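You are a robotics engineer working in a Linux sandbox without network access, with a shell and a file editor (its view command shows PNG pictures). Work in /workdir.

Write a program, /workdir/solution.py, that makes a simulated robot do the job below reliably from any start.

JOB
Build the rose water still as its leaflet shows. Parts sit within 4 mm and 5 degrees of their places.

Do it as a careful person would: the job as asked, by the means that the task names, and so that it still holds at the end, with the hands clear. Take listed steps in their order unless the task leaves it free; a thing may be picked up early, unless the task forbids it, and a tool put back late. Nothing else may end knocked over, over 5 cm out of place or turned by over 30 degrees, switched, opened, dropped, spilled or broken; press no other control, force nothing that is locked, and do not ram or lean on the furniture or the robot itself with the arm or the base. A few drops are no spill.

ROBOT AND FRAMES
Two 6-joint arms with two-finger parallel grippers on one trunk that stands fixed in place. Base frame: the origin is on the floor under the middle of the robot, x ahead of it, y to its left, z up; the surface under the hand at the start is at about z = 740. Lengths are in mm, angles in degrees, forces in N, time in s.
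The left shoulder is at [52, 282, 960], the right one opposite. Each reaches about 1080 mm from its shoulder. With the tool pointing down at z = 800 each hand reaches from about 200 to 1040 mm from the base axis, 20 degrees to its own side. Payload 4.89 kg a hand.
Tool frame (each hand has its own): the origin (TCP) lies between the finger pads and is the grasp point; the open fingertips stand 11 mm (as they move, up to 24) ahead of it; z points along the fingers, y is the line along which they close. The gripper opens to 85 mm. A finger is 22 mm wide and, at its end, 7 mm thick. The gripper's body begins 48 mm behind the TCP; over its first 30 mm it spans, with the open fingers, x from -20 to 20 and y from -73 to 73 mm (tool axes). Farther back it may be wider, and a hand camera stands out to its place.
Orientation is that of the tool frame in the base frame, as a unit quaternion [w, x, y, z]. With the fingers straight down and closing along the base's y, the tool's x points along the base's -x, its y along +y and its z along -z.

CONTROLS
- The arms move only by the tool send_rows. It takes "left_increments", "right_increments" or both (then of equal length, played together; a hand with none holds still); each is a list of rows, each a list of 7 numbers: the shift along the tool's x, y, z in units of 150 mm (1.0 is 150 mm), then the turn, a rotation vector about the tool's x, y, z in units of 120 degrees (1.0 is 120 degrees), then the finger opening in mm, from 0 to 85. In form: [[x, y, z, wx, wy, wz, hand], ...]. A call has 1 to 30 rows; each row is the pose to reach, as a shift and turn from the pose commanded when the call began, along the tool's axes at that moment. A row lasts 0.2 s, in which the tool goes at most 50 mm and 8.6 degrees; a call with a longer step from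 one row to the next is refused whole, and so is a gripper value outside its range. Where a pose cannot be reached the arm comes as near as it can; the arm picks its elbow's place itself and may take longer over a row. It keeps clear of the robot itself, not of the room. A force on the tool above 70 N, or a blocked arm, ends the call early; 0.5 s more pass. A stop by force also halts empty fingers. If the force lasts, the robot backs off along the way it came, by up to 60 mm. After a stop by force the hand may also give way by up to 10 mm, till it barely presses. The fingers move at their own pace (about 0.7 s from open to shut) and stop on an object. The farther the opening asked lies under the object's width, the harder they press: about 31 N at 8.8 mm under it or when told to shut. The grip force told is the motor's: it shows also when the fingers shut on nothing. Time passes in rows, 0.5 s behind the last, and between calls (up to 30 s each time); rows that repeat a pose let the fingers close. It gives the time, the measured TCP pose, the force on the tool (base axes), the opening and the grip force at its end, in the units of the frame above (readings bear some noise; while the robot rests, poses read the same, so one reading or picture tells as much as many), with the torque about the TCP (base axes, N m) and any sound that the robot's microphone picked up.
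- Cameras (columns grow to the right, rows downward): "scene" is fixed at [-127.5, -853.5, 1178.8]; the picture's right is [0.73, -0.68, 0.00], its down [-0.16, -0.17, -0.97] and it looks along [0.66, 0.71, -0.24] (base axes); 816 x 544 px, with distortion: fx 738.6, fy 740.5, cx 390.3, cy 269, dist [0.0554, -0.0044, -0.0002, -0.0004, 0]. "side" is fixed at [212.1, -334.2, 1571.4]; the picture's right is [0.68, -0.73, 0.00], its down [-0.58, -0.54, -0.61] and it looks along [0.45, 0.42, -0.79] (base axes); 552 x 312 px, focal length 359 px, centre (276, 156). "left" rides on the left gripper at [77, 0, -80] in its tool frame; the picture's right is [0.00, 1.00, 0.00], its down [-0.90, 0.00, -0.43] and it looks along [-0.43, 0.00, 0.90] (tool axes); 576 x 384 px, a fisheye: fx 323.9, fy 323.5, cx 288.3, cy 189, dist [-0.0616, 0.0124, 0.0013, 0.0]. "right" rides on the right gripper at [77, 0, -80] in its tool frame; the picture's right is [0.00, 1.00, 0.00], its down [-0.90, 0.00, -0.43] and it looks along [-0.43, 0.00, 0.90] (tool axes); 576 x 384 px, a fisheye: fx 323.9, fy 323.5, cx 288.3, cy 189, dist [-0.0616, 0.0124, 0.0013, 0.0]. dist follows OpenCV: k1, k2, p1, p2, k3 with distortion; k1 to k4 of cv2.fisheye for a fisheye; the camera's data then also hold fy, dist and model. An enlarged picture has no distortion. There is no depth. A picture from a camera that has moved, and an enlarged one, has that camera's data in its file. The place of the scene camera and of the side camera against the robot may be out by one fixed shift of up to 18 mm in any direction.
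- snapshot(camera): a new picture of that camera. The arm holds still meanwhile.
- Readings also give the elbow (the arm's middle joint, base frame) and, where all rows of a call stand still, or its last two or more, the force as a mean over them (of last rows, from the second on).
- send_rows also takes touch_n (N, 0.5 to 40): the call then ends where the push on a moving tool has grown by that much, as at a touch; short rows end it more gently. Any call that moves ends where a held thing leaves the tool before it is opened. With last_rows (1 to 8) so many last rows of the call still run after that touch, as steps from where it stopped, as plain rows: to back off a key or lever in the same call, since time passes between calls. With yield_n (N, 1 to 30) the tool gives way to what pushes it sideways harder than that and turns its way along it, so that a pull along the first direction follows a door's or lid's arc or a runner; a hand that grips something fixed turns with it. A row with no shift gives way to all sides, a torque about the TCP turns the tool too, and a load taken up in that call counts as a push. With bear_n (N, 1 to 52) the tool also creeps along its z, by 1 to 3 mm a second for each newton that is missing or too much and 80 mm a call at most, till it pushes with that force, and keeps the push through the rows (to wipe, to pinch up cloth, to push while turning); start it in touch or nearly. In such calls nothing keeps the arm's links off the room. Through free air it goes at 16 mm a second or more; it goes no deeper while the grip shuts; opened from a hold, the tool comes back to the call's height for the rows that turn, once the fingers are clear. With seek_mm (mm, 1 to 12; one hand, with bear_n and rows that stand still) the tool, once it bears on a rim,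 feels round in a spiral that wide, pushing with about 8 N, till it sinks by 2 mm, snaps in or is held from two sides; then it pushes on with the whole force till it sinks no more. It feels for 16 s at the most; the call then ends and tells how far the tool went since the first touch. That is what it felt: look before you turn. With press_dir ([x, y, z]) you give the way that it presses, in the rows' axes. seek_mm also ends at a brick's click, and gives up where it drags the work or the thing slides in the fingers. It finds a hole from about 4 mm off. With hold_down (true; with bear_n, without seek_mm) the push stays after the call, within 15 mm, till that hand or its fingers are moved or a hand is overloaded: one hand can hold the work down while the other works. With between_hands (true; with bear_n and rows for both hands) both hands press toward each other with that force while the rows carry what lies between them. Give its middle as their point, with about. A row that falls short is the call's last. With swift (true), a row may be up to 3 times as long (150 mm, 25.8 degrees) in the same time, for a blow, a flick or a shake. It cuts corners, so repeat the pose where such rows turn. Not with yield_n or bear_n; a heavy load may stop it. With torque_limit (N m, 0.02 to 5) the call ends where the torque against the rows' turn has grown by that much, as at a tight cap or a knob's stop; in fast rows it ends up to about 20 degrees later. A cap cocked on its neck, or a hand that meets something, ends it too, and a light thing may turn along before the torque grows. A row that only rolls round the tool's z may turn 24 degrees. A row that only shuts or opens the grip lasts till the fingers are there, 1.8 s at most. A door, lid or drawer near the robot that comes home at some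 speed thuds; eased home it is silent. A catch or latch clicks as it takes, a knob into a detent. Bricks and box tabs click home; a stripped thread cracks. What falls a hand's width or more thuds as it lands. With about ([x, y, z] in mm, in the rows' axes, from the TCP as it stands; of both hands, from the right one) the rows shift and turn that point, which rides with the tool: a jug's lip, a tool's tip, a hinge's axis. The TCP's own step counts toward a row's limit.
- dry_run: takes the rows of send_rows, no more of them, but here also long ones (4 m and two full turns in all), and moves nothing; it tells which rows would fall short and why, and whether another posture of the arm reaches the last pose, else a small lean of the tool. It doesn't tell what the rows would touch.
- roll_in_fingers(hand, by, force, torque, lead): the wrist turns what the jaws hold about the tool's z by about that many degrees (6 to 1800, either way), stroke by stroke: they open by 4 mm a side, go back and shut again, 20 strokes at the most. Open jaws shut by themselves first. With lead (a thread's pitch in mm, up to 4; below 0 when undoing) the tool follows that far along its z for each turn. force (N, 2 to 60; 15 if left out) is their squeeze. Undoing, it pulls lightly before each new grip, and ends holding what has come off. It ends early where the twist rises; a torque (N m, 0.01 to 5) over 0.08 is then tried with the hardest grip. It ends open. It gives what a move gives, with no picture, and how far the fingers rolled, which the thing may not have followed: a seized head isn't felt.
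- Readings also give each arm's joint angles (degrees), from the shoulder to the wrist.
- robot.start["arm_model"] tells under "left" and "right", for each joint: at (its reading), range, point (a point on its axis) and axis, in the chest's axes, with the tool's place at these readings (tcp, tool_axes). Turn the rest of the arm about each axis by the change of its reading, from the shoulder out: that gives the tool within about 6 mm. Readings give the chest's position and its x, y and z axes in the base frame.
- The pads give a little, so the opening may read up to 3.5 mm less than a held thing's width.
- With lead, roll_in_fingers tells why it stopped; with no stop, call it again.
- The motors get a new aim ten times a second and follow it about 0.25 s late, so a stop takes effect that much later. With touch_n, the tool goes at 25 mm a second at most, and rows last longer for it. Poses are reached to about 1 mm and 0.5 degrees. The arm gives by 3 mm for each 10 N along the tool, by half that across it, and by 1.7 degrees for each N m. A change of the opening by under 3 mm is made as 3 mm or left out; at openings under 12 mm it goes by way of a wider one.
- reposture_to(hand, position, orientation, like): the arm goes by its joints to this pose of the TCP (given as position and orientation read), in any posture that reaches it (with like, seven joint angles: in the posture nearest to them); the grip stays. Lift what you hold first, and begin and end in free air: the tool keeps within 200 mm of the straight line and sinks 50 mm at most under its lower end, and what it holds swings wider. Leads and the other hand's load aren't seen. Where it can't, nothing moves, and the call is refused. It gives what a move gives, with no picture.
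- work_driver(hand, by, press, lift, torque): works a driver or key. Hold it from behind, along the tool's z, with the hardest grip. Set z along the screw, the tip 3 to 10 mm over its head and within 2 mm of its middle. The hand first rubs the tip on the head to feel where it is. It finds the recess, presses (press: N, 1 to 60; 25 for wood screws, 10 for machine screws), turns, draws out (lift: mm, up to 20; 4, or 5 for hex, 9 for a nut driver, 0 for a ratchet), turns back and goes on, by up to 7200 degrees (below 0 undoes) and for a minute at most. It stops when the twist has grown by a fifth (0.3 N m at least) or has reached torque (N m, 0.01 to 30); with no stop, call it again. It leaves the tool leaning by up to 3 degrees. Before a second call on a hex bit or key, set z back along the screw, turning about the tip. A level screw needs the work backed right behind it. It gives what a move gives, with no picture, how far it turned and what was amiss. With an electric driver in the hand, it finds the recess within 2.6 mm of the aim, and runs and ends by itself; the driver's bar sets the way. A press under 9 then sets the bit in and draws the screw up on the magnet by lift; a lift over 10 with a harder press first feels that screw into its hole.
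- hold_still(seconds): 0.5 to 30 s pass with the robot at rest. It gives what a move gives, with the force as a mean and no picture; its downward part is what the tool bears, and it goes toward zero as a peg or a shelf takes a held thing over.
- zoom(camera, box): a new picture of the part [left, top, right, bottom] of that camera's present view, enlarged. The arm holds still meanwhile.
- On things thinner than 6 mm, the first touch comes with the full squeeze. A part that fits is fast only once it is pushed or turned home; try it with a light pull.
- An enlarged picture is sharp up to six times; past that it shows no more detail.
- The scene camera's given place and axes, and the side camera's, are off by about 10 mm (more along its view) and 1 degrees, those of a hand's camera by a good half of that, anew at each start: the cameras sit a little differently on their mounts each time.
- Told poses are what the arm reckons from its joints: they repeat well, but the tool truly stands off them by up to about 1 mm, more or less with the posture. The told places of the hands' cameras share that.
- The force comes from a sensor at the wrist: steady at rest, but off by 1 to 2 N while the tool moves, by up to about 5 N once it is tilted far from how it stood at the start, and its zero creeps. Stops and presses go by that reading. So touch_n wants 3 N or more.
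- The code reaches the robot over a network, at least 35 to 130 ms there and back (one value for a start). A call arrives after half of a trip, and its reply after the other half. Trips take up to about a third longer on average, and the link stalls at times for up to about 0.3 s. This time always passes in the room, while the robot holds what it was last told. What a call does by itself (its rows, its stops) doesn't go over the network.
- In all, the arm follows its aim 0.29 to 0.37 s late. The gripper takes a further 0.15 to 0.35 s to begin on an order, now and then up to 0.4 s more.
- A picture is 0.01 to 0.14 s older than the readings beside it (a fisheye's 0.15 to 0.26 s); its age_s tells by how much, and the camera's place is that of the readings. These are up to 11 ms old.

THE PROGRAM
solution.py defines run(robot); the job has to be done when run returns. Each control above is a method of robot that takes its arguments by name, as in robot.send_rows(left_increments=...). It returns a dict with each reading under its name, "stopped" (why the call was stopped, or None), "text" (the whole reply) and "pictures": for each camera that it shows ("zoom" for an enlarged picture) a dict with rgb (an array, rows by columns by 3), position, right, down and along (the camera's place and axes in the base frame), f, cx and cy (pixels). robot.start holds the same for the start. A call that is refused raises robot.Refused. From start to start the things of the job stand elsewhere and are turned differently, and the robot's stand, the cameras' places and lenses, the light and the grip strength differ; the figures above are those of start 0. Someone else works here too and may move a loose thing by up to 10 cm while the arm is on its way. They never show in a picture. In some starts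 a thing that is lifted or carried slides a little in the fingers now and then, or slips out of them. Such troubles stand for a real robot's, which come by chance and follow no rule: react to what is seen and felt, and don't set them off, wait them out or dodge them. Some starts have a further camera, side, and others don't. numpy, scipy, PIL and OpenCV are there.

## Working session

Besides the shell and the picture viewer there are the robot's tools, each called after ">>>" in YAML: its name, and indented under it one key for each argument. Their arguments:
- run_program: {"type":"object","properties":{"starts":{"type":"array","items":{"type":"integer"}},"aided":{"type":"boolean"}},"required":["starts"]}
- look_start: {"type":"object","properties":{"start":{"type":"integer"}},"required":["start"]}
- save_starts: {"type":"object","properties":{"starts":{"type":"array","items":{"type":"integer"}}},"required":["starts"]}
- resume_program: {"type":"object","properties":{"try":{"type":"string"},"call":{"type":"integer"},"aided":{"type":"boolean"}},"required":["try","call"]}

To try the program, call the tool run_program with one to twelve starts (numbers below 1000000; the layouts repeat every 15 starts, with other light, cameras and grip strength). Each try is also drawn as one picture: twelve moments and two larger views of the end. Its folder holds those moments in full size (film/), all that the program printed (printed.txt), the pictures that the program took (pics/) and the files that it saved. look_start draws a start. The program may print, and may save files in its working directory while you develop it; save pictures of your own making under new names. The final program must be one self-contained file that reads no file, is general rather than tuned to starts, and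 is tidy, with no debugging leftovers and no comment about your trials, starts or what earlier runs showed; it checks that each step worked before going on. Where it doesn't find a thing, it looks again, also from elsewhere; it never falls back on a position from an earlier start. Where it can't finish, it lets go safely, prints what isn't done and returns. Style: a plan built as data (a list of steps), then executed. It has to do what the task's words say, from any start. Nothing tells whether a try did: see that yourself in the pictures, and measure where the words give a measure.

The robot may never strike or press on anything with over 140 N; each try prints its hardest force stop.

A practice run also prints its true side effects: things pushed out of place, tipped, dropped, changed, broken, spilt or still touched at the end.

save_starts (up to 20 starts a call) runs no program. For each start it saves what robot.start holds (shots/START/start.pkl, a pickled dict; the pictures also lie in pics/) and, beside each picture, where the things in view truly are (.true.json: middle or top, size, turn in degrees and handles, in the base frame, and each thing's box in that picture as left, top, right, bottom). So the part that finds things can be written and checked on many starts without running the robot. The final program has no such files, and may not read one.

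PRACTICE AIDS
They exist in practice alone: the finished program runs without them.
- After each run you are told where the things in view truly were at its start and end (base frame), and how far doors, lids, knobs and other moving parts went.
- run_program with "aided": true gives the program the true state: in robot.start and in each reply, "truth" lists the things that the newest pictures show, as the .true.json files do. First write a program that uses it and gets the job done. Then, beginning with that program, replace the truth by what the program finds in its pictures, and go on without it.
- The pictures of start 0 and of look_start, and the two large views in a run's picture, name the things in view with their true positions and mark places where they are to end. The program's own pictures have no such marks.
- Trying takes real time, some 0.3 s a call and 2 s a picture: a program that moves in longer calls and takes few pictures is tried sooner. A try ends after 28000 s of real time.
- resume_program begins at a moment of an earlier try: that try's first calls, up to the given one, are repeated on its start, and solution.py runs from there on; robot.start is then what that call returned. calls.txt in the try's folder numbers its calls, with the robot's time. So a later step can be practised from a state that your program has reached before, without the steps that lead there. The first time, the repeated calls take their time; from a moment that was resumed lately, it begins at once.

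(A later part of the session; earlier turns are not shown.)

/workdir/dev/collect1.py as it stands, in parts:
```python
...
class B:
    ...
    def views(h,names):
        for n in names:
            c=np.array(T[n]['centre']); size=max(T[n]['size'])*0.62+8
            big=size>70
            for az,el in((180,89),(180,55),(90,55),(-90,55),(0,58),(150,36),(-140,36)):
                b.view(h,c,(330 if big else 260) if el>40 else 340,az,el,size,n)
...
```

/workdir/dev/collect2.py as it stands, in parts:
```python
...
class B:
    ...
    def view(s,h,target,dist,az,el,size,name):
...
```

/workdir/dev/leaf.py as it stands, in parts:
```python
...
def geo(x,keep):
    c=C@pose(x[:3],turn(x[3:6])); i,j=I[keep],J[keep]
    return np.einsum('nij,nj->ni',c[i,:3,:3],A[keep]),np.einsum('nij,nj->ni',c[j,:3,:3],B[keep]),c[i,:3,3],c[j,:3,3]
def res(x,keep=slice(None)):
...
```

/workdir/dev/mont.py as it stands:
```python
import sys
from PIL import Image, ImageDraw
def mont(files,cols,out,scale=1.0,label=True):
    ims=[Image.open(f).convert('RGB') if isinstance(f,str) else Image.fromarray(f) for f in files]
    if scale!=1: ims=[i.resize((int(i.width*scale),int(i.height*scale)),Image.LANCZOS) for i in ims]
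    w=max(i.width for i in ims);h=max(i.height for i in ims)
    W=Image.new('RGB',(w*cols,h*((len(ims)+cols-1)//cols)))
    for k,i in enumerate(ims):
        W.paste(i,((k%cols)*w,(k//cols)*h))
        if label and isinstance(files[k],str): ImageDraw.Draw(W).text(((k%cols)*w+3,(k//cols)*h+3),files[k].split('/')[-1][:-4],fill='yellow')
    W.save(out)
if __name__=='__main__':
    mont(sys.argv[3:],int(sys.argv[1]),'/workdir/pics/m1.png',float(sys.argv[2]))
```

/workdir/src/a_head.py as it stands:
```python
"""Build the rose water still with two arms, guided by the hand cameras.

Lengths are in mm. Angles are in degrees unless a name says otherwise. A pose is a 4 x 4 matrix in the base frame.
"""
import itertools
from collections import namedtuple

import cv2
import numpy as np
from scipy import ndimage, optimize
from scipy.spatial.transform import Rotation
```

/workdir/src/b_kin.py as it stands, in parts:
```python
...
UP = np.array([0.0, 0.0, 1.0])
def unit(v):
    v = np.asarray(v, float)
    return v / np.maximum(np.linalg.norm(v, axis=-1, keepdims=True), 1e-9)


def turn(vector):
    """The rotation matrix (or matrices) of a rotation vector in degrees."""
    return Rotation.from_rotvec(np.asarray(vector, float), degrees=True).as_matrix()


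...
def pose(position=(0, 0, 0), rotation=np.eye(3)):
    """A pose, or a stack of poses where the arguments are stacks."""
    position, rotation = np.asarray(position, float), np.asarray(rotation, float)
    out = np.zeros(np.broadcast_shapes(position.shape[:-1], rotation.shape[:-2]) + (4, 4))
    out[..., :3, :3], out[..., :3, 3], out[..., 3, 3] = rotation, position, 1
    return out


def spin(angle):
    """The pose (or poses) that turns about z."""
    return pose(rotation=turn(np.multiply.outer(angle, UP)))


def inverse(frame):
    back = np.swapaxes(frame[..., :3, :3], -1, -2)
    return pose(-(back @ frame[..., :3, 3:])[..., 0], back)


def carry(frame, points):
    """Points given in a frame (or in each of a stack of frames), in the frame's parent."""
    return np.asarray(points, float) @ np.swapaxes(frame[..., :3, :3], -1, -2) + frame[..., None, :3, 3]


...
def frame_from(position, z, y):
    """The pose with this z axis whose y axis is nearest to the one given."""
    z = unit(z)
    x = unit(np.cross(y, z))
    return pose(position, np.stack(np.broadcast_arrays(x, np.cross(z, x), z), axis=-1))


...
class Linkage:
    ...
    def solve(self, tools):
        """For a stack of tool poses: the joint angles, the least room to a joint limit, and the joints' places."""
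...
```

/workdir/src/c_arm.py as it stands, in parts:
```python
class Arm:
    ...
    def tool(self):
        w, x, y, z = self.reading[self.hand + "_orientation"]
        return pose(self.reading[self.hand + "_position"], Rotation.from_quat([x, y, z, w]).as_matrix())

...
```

```bash
cd /workdir && cat > src/d_shapes.py <<'E'


# ---------------------------------------------------------------------------------------------------- solids

def spaced(length, spacing):
    """Evenly spaced shares of a length, each in the middle of its stretch."""
    count = max(int(np.ceil(length / spacing)), 1)
    return (np.arange(count) + 0.5) / count


def around(radius, spacing, least=8):
    angles = 2 * np.pi * spaced(max(2 * np.pi * radius, least * spacing), spacing)
    return np.stack([np.cos(angles), np.sin(angles), 0 * angles], axis=1)


class Lathe:
    """A body of revolution. Its profile (r, z) runs counter-clockwise; a corner with a third entry shows no edge."""

    def __init__(self, material, profile, frame=np.eye(4)):
        self.material, self.frame = material, frame
        self.corners = np.array([corner[:2] for corner in profile], float)
        self.sides = np.diff(self.corners, axis=0)
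        self.normals = unit(self.sides[:, ::-1] * [1, -1])
        rings = []
        for i, (radius, height) in enumerate(self.corners[:-1]):
            if radius > 0 and len(profile[i]) == 2:
                out, normal = around(radius, 3.0, 16), unit(self.normals[i] + self.normals[i - 1])
                rings.append([out * radius + height * UP, np.cross(UP, out), out * normal[0] + normal[1] * UP])
        self.creases = np.concatenate(rings + [np.zeros((3, 0, 3))], axis=1)

    def edges(self, eye):
        """Points, tangents and normals of the creases and of the contour seen from the eye."""
        found = [self.creases]
        for corner, side, normal in zip(self.corners, self.sides, self.normals):
            cosine = (normal @ corner - normal[1] * eye[2]) / (normal[0] * np.hypot(*eye[:2]) + 1e-9)
            if abs(cosine) < 1 and normal[0] > 0:
                for angle in np.arctan2(eye[1], eye[0]) + np.arccos(cosine) * np.array([-1, 1]):
                    plane = np.array([[np.cos(angle), np.sin(angle), 0], UP])
                    points = (corner + spaced(np.linalg.norm(side), 3.0)[:, None] * side) @ plane
                    found.append(np.broadcast_arrays(points, unit(side) @ plane, normal @ plane))
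        return np.concatenate(found, axis=1)

    def skin(self, spacing):
        """Points and normals all over the surface."""
        rings = []
        for corner, side, normal in zip(self.corners, self.sides, self.normals):
            for radius, height in corner + spaced(np.linalg.norm(side), spacing)[:, None] * side:
                out = around(radius, spacing, 4)
                rings.append([out * radius + height * UP, out * normal[0] + normal[1] * UP])
        return np.concatenate(rings, axis=1)

    def hides(self, points, eye):
        """Which points have this body between them and the eye."""
        ray = (eye - points)[:, None]
        rise = np.where(np.abs(ray[..., 2]) < 1e-3, 1e-3, ray[..., 2])
        first, rate = (self.corners[:-1, 1] - points[:, 2:]) / rise, self.sides[:, 1] / rise
        at, way = points[:, None, :2] + first[..., None] * ray[..., :2], rate[..., None] * ray[..., :2]
        a = np.sum(way * way, axis=2) - self.sides[:, 0] ** 2 + 1e-9
        b = np.sum(at * way, axis=2) - self.corners[:-1, 0] * self.sides[:, 0]
        square = b * b - a * (np.sum(at * at, axis=2) - self.corners[:-1, 0] ** 2)
        share = (np.multiply.outer([-1, 1], np.sqrt(np.maximum(square, 0))) - b) / a
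        far = first + share * rate
        return np.any((square > 0) & (share >= 0) & (share <= 1) & (far > 0) & (far < 1), axis=(0, 2))


class Slab:
    """A box from one corner to the opposite one. Its edges stop short of rounded corners."""

    def __init__(self, material, low, high, frame=np.eye(4), rounding=0.0, edged=True):
        self.material = material
        self.frame, self.half = frame @ pose(np.add(low, high) / 2), np.abs(np.subtract(high, low)) / 2
        lines = [np.zeros((3, 0, 3))]
        for axis, signs in itertools.product(range(3), itertools.product((-1, 1), repeat=2)):
            length, out = 2 * (self.half[axis] - rounding), np.insert(signs, axis, 0)
            if edged and length > 0:
                along = np.eye(3)[axis]
                points = out * self.half + (spaced(length, 3 + length / 60)[:, None] - 0.5) * length * along
                lines.append(np.broadcast_arrays(points, along, unit(out)))
        self.creases = np.concatenate(lines, axis=1)

    def edges(self, eye):
        return self.creases

    def lattice(self, half, spacing):
        rows = [np.linspace(-size, size, int(np.ceil(2 * size / spacing)) + 1) for size in half]
        return np.stack(np.meshgrid(*rows), axis=-1).reshape(-1, 3)

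    def skin(self, spacing):
        faces = []
        for normal in np.vstack([np.eye(3), -np.eye(3)]):
            points = self.lattice(np.maximum(self.half - 1, 0) * (1 - np.abs(normal)), spacing) + normal * self.half
            faces.append(np.broadcast_arrays(points, normal))
        return np.concatenate(faces, axis=1)

    def balls(self):
        """Rows of centre and radius of balls that fill the box."""
        radius = self.half.min()
        centres = carry(self.frame, self.lattice(self.half - radius, max(1.2 * radius, 6.0)))
        return np.column_stack([centres, np.full(len(centres), radius)])

    def hides(self, points, eye):
        ray = eye - points + 1e-9
        near, far = (-self.half - points) / ray, (self.half - points) / ray
        return np.maximum(np.minimum(near, far).max(axis=1), 0) < np.minimum(np.maximum(near, far).min(axis=1), 1)


def pipe(material, radius, path):
    """Cylinders along a path of points (x, z)."""
    path = np.insert(np.array(path, float), 1, 0, axis=1)
    return [Lathe(material, [(radius, 0, 0), (radius, np.linalg.norm(end - start), 0)],
                  frame_from(start, end - start, [0, 1, 0])) for start, end in zip(path, path[1:])]


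def hoop(material, radius, height, frame=np.eye(4)):
    """A circle that shows on a surface, such as the rim of a hole."""
    return Lathe(material, [(radius, height), (radius - 0.05, height, 0), (radius, height - 0.05, 0), (radius, height)],
                 frame)


class Shape:
    """Solids that move as one."""

    def __init__(self, solids, spacing=3.0):
        self.solids = solids
        self.points, self.normals, self.materials = self.skin(spacing)
        low, high = self.points.min(axis=0), self.points.max(axis=0)
        self.middle = (low + high) / 2
        self.radius = np.linalg.norm(self.points - self.middle, axis=1).max() + 2

    @staticmethod
    def gather(solids, parts):
        return [np.concatenate([carry(solid.frame, part[i]) if i == 0 else part[i] @ solid.frame[:3, :3].T
                                for solid, part in zip(solids, parts)]) for i in range(len(parts[0]))]

    def skin(self, spacing):
        parts = [solid.skin(spacing) for solid in self.solids]
        materials = [np.full(part.shape[1], MATERIALS.index(solid.material)) for solid, part in zip(self.solids, parts)]
        return self.gather(self.solids, parts) + [np.concatenate(materials)]

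    def edges(self, eye):
        return self.gather(self.solids, [solid.edges(carry(inverse(solid.frame), [eye])[0]) for solid in self.solids])

    def hides(self, points, eye):
        ray = unit(eye - points)
        miss = self.middle - points
        miss = miss - np.maximum(np.sum(miss * ray, axis=1), 0)[:, None] * ray
        hidden, open_ = np.zeros(len(points), bool), np.flatnonzero(np.linalg.norm(miss, axis=1) < self.radius)
        for solid in self.solids:
            if len(open_) and solid.material != "glass":
                back = inverse(solid.frame)
                hit = solid.hides(carry(back, points[open_]), carry(back, [eye])[0])
                hidden[open_[hit]], open_ = True, open_[~hit]
        return hidden


# ---------------------------------------------------------------------------------------------------- the hand

def fingertip(opening):
    """How far the fingertips stand ahead of the TCP."""
    return np.sqrt(57.5 ** 2 - (opening / 2 - 5.7) ** 2) - 33


def link(start, end, half_width, radius, frame):
    """A bar of the finger mechanism between two points (y, z)."""
    start, end = np.array([0, *start]), np.array([0, *end])
    return Slab("dark", (-radius, -half_width, -radius), (radius, half_width, np.linalg.norm(end - start) + radius),
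                frame @ frame_from(start, end - start, [1, 0, 0]), edged=False)


@functools.lru_cache(maxsize=64)
def gripper(opening):
    """The fingers and the palm in the tool frame. Only the pads show edges."""
    gap, tip = opening / 2, fingertip(opening)
    crank = np.array([55, -63.5]) + np.array([7, -23.5]) * opening / 85
    solids = [Slab("dark", (-30, -38, -95), (30, 38, -64), edged=False)]
    for side in spin(0), spin(180):
        solids += [Slab("dark", (-11, gap, tip - 37.5), (11, gap + 7, tip), side, rounding=5.0),
                   Slab("dark", (-8, gap + 1, tip - 42), (8, gap + 13.5, tip - 6), side, edged=False),
                   link((gap + 7.5, tip - 44.5), (gap + 25.5, tip - 51), 14, 6.5, side),
                   link((13.2, -77.5), (gap + 7.5, tip - 44.5), 19.5, 6.0, side),
                   link((gap + 25.5, tip - 51), crank, 14, 6.5, side),
                   link((31, -93), crank, 14, 7.0, side)]
    return Shape(solids, spacing=20.0)


WRIST_BALLS = [(0, 0, -105, 44), (0, 0, -135, 44), (0, 0, -165, 44), (0, 0, -200, 48), (0, 0, -242, 55),
               (0, 0, -275, 50), (81, 0, -89, 25), (58, 0, -105, 18)]


@functools.lru_cache(maxsize=64)
def hand_balls(opening):
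    return np.vstack([solid.balls() for solid in gripper(opening).solids] + [WRIST_BALLS])
E
cat > src/e_kit.py <<'E'


# ---------------------------------------------------------------------------------------------------- the kit

MATERIALS = ["copper", "brass", "wood", "pink", "teal", "dark", "steel", "glass", "paper"]
BURNER, RING = pose((-62, 0, 0)), pose((68, 0, 0))
RISER, OUTLET = pose((-65, 0, 0)), pose((65, 0, 0))


def socket(height):
    """The profile of the neck that takes an end of the swan neck."""
    return [(11.4, height), (9.2, height), (7.4, height - 2), (7.4, height - 14, 0), (0, height - 14)]


def mouth(height):
    """The profile of the wide mouth of the boiler and of the column."""
    return [(28.4, height), (27.4, height, 0), (25.6, height - 2)]


def leaflet_solids():
    face = pose((0, -100, 0), turn([60.3, 0, 0]))
    lines = [((u - 0.2, 13, 0), (u + 0.2, 274, 0.1)) for u in range(-200, 201, 100)]
    lines += [((-200, v - 0.2, 0), (200, v + 0.2, 0.1)) for v in (13, 100, 187, 274)]
    return [Slab("paper", (-210, 4, -3), (210, 305, 0), face),
            Slab("paper", (-210, 0, -3), (210, 270, 0), pose((0, 96, 0), turn([99.5, 0, 0])), edged=False)] + \
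           [Slab("paper", low, high, face, rounding=1.0) for low, high in lines]


SHAPES = {
    "base": Shape(
        [Slab("teal", (-125, -65, 2), (125, 65, 14), rounding=6.0),
         Lathe("dark", [(52, 14), (52, 36), (46.4, 36), (43.4, 33), (43.4, 28), (0, 28)], BURNER),
         Lathe("brass", [(25.4, 14), (25.4, 20), (22.4, 20), (20.4, 18, 0), (20.4, 14), (25.4, 14)], RING)] +
        [Lathe("brass", [(6.5, 14), (6.5, 100), (4, 100, 0), (4, 114, 0), (2.5, 116), (0, 116)], pose((68, y, 0)))
         for y in (-48, 48)]),
    "boiler": Shape([Lathe("copper", [(0, 0), (41.5, 0, 0), (43, 1.5), (43, 35.5), (28.4, 50), *mouth(65),
                                      (25.6, 49, 0), (40, 35, 0), (40, 3, 0), (0, 3)])]),
    "column": Shape([Lathe("copper", [(25, 0), (25, 8, 0), (28.4, 8), *mouth(48), (25.6, 12, 0), (17.5, 12),
                                      (17.5, 0, 0), (25, 0)])]),
    "dome": Shape([Lathe("copper", [(0, 0), (25, 0), (25, 8, 0), (28.4, 8), (29.3, 17, 0), (27.3, 26, 0), (21, 36, 0),
                                    (11.4, 43), *socket(58)])]),
    "basket": Shape([Lathe("steel", [(0, 0), (24.4, 0), (24.4, 24), (22.8, 24), (22.8, 16, 0)]),
                     Lathe("pink", [(22.8, 16, 0), (0, 16)]),
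                     Lathe("steel", [(2.4, 16, 0), (2.4, 38, 0), (7, 38), (7, 49, 0), (6, 50), (0, 50)])]),
    "flask": Shape([Lathe("glass", [(0, 0), (20, 0), (20, 36), (10.4, 45), (10.4, 55), (8, 55), (8, 45, 0)])]),
    "funnel": Shape([Lathe("pink", [(0, 0), (7, 0), (7, 12, 0), (11, 12, 0), (11, 14, 0), (17, 22), (17, 30), (15, 30),
                                    (15, 22, 0), (4, 14, 0), (0, 14)])]),
    "shelf": Shape([Slab("dark", (-27, -60, 0), (27, 60, 8), rounding=8.0), hoop("dark", 18.6, 8)] +
                   [hoop("dark", 4.6, 8, pose((0, y, 0))) for y in (-48, 48)]),
    "cup": Shape([Lathe("brass", [(0, 0), (18, 0, 0), (18, 6, 0), (28.4, 6), (28.4, 56), (25.8, 56), (25.8, 9),
                                  (0, 9)])]),
    "coil": Shape([Lathe("copper", [(0, 0), (3.5, 0), (3.5, 20, 0), (13, 20), (13, 23), (9, 23, 0)]),
                   Lathe("copper", [(9, 25, 0), (19, 25, 0)]), Lathe("copper", [(19, 65, 0), (9, 65, 0)]),
                   Lathe("copper", [(19, 25, 0), (19, 65, 0)]),
                   Lathe("copper", [(9, 67, 0), (11.4, 67), *socket(84)])]),
    "neck": Shape(
        [Lathe("copper", [(0, -11), (6.8, -11), (6.8, 0, 0)], RISER),
         Lathe("brass", [(6.8, 0, 0), (10.4, 0), (10.4, 4), (9, 4, 0)], RISER),
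         Lathe("copper", [(9, 4, 0), (9, 35), (5, 35), (3, 33), (3, 10, 0), (0, 10)], RISER),
         Lathe("copper", [(0, -19), (6.8, -19), (6.8, -8, 0)], OUTLET),
         Lathe("brass", [(6.8, -8, 0), (10.4, -8), (10.4, -3), (6, -3, 0)], OUTLET)] +
        pipe("copper", 6, [(-56, 20), (-30, 25.5), (-5, 27.5), (25, 26.5), (55, 22.5), (63, 18), (65, 12), (65, -3)])),
    "thermometer": Shape([Lathe("steel", [(0, 0), (2.5, 0), (2.5, 34, 0), (6, 34), (6, 38, 0), (16, 38), (16, 52),
                                          (0, 52)])], spacing=2.0),
    "neck block": Shape([Slab("wood", (-100, -22, 0), (100, 22, 42)),
                         Lathe("wood", [(15, 42), (15, 50), (0, 50)], pose((-80, 0, 0)))]),
    "coil block": Shape([Slab("wood", (-55, -22, 0), (55, 22, 42)), hoop("wood", 4, 42, pose((28, 0, 0)))]),
    "shelf rest": Shape([Slab("wood", (-22, -50, 0), (22, 50, 12), edged=False)]),
    "leaflet": Shape(leaflet_solids(), spacing=8.0),
}
E
sed -i 's/^import itertools/import functools\nimport itertools/; s/^from scipy.spatial.transform import Rotation/from scipy.spatial import cKDTree\nfrom scipy.spatial.transform import Rotation/' src/a_head.py
cat > dev/common.py <<'E'
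import pickle,json,glob,sys,time,os
for _f in sorted(glob.glob('/workdir/src/*.py')): exec(compile(open(_f).read(),_f,'exec'))
np.set_printoptions(suppress=True,precision=2,linewidth=200)
sys.path.insert(0,'/workdir/dev')
from mont import mont
exec(open('/workdir/dev/truth.py').read())
def truth_of(start):
    T={}
    for f in glob.glob(f'/workdir/shots/{start%15}/pics/*.true.json'):
        for t in json.load(open(f))['things']: T[t['name']]=t
    return true_frames(T.values())
def draw(view,placed,scale=1,others=()):
    im=cv2.resize(view.rgb,None,fx=scale,fy=scale,interpolation=cv2.INTER_CUBIC)
    for shape,frame in placed:
        P,T=view.outline(shape,frame,[p for p in list(placed)+list(others) if p[0] is not shape])
        for u in view.project(P):
            cv2.circle(im,tuple(np.round(((u+.5)*scale-.5)*16).astype(int)),12,(0,255,0),-1,cv2.LINE_AA,4)
    return im
E
cat > dev/truth.py <<'E'
TRUE_NAMES={'still base':'base','boiler':'boiler','column':'column','petal basket':'basket','dome':'dome','flask':'flask','funnel':'funnel','cooler shelf':'shelf','cooler cup':'cup','cooling coil':'coil','thermometer':'thermometer','swan neck':'neck','shelf rest':'shelf rest','neck block':'neck block','coil block':'coil block','still leaflet':'leaflet'}
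def true_frames(things):
    out={}
    for t in things:
        n=TRUE_NAMES.get(t['name'])
        if not n: continue
        R=turn(t['yaw']*UP); c=np.array(t['centre'],float)
        if n=='thermometer':
            R=R@turn([t['tilt'],0,0]); out[n]=pose(c-R@[0,0,26],R)
        elif n=='neck': out[n]=pose(c-[0,0,8],R)
        else: out[n]=pose([c[0],c[1],t['foot_top_z'][0]],R)
    return out
E
```

```text
(no output)
```

```bash
cd /workdir && cat > src/f_view.py <<'E'


# ---------------------------------------------------------------------------------------------------- pictures

def sample(image, at):
    """The image's values at pixel positions (an array of rows by columns by 2)."""
    return cv2.remap(image, at.astype(np.float32), None, cv2.INTER_LINEAR, borderMode=cv2.BORDER_REPLICATE)


class View:
    """One picture of a hand camera, with the hand as it stood."""

    def __init__(self, picture, arm):
        self.arm, self.tool, self.fingers = arm, arm.tool, gripper(round(arm.width, 1))
        self.rgb = np.asarray(picture["rgb"])
        self.size = np.array(self.rgb.shape[1::-1])
        axes = np.column_stack([picture["right"], picture["down"], picture["along"]])
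        self.told = pose(picture["position"], Rotation.from_matrix(axes).as_matrix())
        self.focal = np.array([picture["f"], picture.get("fy", picture["f"])])
        self.fisheye = picture["dist"] if picture.get("model") == "fisheye" else None
        self.centre = np.array([picture["cx"], picture["cy"]]) - 0.5
        self.light = np.log(cv2.GaussianBlur(self.rgb.astype(np.float32), (0, 0), 0.8) + 20)
        self.slopes = [cv2.Scharr(self.light, -1, dx, 1 - dx, scale=1 / 32) for dx in (1, 0)]
        self.steepness = np.sqrt(np.sum(self.slopes[0] ** 2 + self.slopes[1] ** 2, axis=2))
        self.grain = float(np.percentile(self.steepness, 35))

    @property
    def frame(self):
        return self.told @ self.arm.mount

    @property
    def eye(self):
        return self.frame[:3, 3]

    def project(self, points):
        local = carry(inverse(self.frame), points)
        flat = local[..., :2] / np.maximum(local[..., 2:], 1.0)
        if self.fisheye is not None:
            radius = np.maximum(np.linalg.norm(flat, axis=-1, keepdims=True), 1e-9)
            angle = np.arctan(radius)
            flat = flat / radius * angle * np.polyval([*self.fisheye[::-1], 1], angle ** 2)
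        return np.where(local[..., 2:] > 1, flat * self.focal + self.centre, -1000)

    def holds(self, at, border=3):
        return np.all((at > border) & (at < self.size - 1 - border), axis=-1)

    def sees(self, points, blockers):
        """Which points lie in the picture with neither the hand nor a (shape, frame) in front of them."""
        seen = self.holds(self.project(points))
        for shape, frame in [(self.fingers, self.tool), *blockers]:
            if seen.any():
                back = inverse(frame)
                seen[seen] = ~shape.hides(carry(back, points[seen]), carry(back, [self.eye])[0])
        return seen

    def outline(self, shape, frame, others):
        """Points and tangents of the edges of a shape that show in this view."""
        points, tangents, normals = shape.edges(carry(inverse(frame), [self.eye])[0])
        seen = self.sees(carry(frame, points + 0.4 * normals), [(shape, frame), *others])
        return carry(frame, points[seen]), tangents[seen] @ frame[:3, :3].T


Trace = namedtuple("Trace", "points gain noise offsets weights")


def trace(view, shape, frame, others, reach):
    """For each point of a shape's outline: the picture's edges within a reach (mm) across it, and by how many pixels
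    the point moves across for each mm along the base's axes."""
    points, tangents = view.outline(shape, frame, others)
    if not len(points):
        return Trace(points, points, np.zeros(0), np.zeros((0, 6)), np.zeros((0, 6)))
    at = view.project(points)
    moves = np.stack([view.project(points + 0.1 * axis) - at for axis in np.eye(3)], axis=2) / 0.1
    along = unit(np.einsum("nij,nj->ni", moves, tangents))
    across = along[:, ::-1] * [1, -1]
    gain = np.einsum("ni,nij->nj", across, moves)
    scale = np.linalg.norm(gain, axis=1)
    span = int(reach * np.median(scale)) + 4
    steps = np.arange(-span, span + 1)
    slopes = np.stack([sample(slope, at[:, None] + steps[:, None] * across[:, None]) for slope in view.slopes], axis=-1)
    steep, askew = (np.linalg.norm(np.einsum("nscj,nj->nsc", slopes, way), axis=2) for way in (across, along))
    before, here, after = steep[:, :-2], steep[:, 1:-1], steep[:, 2:]
    peak = (here > before) & (here >= after) & (askew[:, 1:-1] < 0.55 * here)
    strength = np.maximum(here - 2 * view.grain, 0) * peak
    weights = strength / (strength + 0.025)
    offsets = steps[1:-1] + peak * 0.5 * (before - after) / np.minimum(before - 2 * here + after, -1e-9)
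    best = np.argsort(-weights * (1.5 - np.abs(offsets) / span), axis=1)[:, :6]
    return Trace(points, gain, np.hypot(0.6, 0.2 * scale), *(np.take_along_axis(a, best, 1) for a in (offsets, weights)))


def joined(traces):
    return Trace(*map(np.concatenate, zip(*traces)))


def leverage(found, pivot):
    """How many pixels each traced point moves for a shift (mm) and a turn (degrees) in the pivot's axes."""
    twist = np.cross(found.points - pivot[:3, 3], found.gain) * np.radians(1)
    return np.hstack([found.gain @ pivot[:3, :3], twist @ pivot[:3, :3]])


def nudge(step, pivot=np.eye(4)):
    return pivot @ pose(step[:3], turn(step[3:])) @ inverse(pivot)


def closeness(found, moved, slack):
    """How well each of the picture's edges agrees with its point once that has moved by so many pixels."""
    width = np.hypot(found.noise, slack * np.linalg.norm(found.gain, axis=1))[:, None]
    return found.weights * np.exp(-0.5 * ((found.offsets - moved[..., None]) / width) ** 2)


def settle(found, lever, spread, gone, step, slacks):
    """Refines a step so that the outline lies on the picture's edges, mindful of the spread that was expected and of
    the way already gone."""
    for slack in np.repeat(slacks, 3):
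        near = closeness(found, lever @ step, slack)
        share = near / (near.sum(axis=1, keepdims=True) + 0.08)
        trust = 0.1 / (found.noise ** 2 + (slack * np.linalg.norm(found.gain, axis=1)) ** 2)
        normal = lever.T @ (lever * (trust * share.sum(axis=1))[:, None]) + np.diag(1 / spread ** 2)
        step = np.linalg.solve(normal, lever.T @ (trust * np.sum(share * found.offsets, axis=1)) - gone / spread ** 2)
    return step


Fit = namedtuple("Fit", "frame support count")
SCATTER = np.vstack([np.zeros(6), np.random.default_rng(0).normal(size=(1500, 6))])


def fit(shape, frame, views, others, spread, pivot=None):
    """Lays a shape on the edges in the views. It may move by about the spread: three shifts and three turns in the
    axes of the pivot, which are the base's through the shape's middle unless given."""
    pivot = pose(carry(frame, [shape.middle])[0]) if pivot is None else pivot
    spread = np.maximum(spread, 1e-3)
    sway = np.hypot(spread[:3].max(), np.radians(spread[3:].max()) * shape.radius)
    gone, support, count = np.zeros(6), 0.0, 0
    for share in (1, 0.3, 0):
        found = joined([trace(view, shape, nudge(gone, pivot) @ frame, others, 1 + 2.2 * share * sway) for view in views])
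        count = len(found.points)
        if count < 12:
            return Fit(frame, 0.0, count)
        lever, slack = leverage(found, nudge(gone, pivot) @ pivot), 0.2 * share * sway
        few = np.linspace(0, count - 1, min(count, 160)).astype(int)
        tries = SCATTER[:int(1 + share * min(1500, 4 * 6 ** np.sum(spread > 0.7)))] * spread * share
        scores = closeness(Trace(*(part[few] for part in found)), tries @ lever[few].T, slack).max(axis=2).mean(axis=1)
        best = tries[np.argmax(scores - 0.004 * np.sum(((gone + tries) / spread) ** 2, axis=1))]
        step = settle(found, lever, spread, gone, best, [slack, slack / 2])
        gone, support = gone + step, closeness(found, lever @ step, 0.1).max(axis=1).mean()
    return Fit(nudge(gone, pivot) @ frame, support, count)
E
cat >> dev/common.py <<'E'
class FakeArm:
    def __init__(s,hand): s.hand=hand; s.mount=np.eye(4)
def views_of(path,key='full',arms=None,keep=lambda l:True):
    L=pickle.load(open(path,'rb')); arms=arms or {h:FakeArm(h) for h in('left','right')}; out=[]
    for l in L:
        if not keep(l) or l.get(key) is None: continue
        a=arms[l['hand']]; a.tool=l['tool']; a.width=min(l.get('width',85),85); v=View(l[key],a); v.log=l; out.append(v)
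    return arms,out
E
cat > dev/t1.py <<'E'
exec(open('dev/common.py').read())
arms,V=views_of('runs/006_start2/log.pkl','zoom')
cal=pickle.load(open('runs/006_start2/log.pkl.cal','rb'))
for h in arms: arms[h].mount=nudge(cal[h])
T=truth_of(2); print([ (v.log['name'],v.arm.hand) for v in V][::4], T.keys())
want=sys.argv[1].split(','); ims=[]
for n in want:
    vs=[v for v in V if TRUE_NAMES.get(v.log['name'])==n]
    oth=[(SHAPES[k],T[k]) for k in T if k!=n]
    t=time.time(); f=fit(SHAPES[n],T[n],vs,oth,np.array([2,2,1,0,0,2.]))
    print(n,len(vs),f.frame[:3,3]-T[n][:3,3],round(f.support,2),f.count,round(time.time()-t,2),[ (fit(SHAPES[n],T[n],[v],oth,np.array([3,3,0,0,0,2.])).frame[:2,3]-f.frame[:2,3]).round(1).tolist() for v in vs])
    for v in vs[::max(1,len(vs)//2)][:2]:
        im=draw(v,[(SHAPES[n],f.frame)],1,oth); c=v.project(carry(f.frame,[SHAPES[n].middle]))[0]; r=min(288,int(SHAPES[n].radius*v.focal[0]/np.linalg.norm(v.eye-f.frame[:3,3])*1.15))
        c=np.clip(c,r,576-r).astype(int); ims.append(cv2.resize(im[c[1]-r:c[1]+r,c[0]-r:c[0]+r],(350,350),interpolation=cv2.INTER_CUBIC))
mont(ims,4,'pics/m1.png')
E
rm -f pics/m1.png; python3 dev/t1.py boiler,column,dome,basket,flask,funnel
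```

```text
[('still base', 'left'), ('still base', 'left'), ('boiler', 'left'), ('column', 'left'), ('column', 'left'), ('dome', 'left'), ('swan neck', 'left'), ('petal basket', 'left'), ('still base', 'right'), ('still base', 'right'), ('flask', 'right'), ('flask', 'right'), ('funnel', 'right'), ('cooler cup', 'right'), ('cooling coil', 'right'), ('cooling coil', 'right'), ('cooler shelf', 'right'), ('thermometer', 'right')] dict_keys(['base', 'boiler', 'column', 'basket', 'dome', 'flask', 'funnel', 'shelf', 'cup', 'coil', 'thermometer', 'neck', 'shelf rest', 'coil block'])
boiler 6 [-0.18 -0.47 -0.09] 0.51 1636 0.19 [[-0.2, 0.1], [0.4, -0.1], [0.2, 0.1], [-0.2, -0.1], [0.8, -0.6], [-0.3, -0.1]]
column 6 [ 0.46 -0.66 -0.1 ] 0.45 1128 0.14 [[-0.1, 0.6], [-0.1, 0.3], [0.2, -0.0], [-0.4, -0.6], [0.2, -0.3], [-0.2, -0.3]]
dome 6 [-0.23 -0.83 -0.21] 0.55 813 0.13 [[-0.3, 0.4], [-0.0, 0.1], [0.2, 0.2], [-0.3, -0.3], [-0.1, 0.0], [-0.3, -0.3]]
basket 5 [-0.06 -0.32 -0.09] 0.54 832 0.13 [[-0.0, 0.6], [-0.2, 0.1], [0.3, 0.1], [-0.2, -0.4], [0.1, -0.2]]
flask 7 [-0.9   0.27 -0.64] 0.48 1227 0.14 [[0.5, 0.3], [-0.3, -0.0], [0.3, 0.2], [-0.1, -0.5], [0.4, -0.1], [-0.9, 0.3], [-0.7, -0.3]]
funnel 6 [ 0.41  0.5  -0.48] 0.55 599 0.11 [[0.3, 0.2], [-0.8, 0.1], [0.3, 0.3], [-0.1, -0.6], [-0.3, -0.1], [-0.6, -0.0]]
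```

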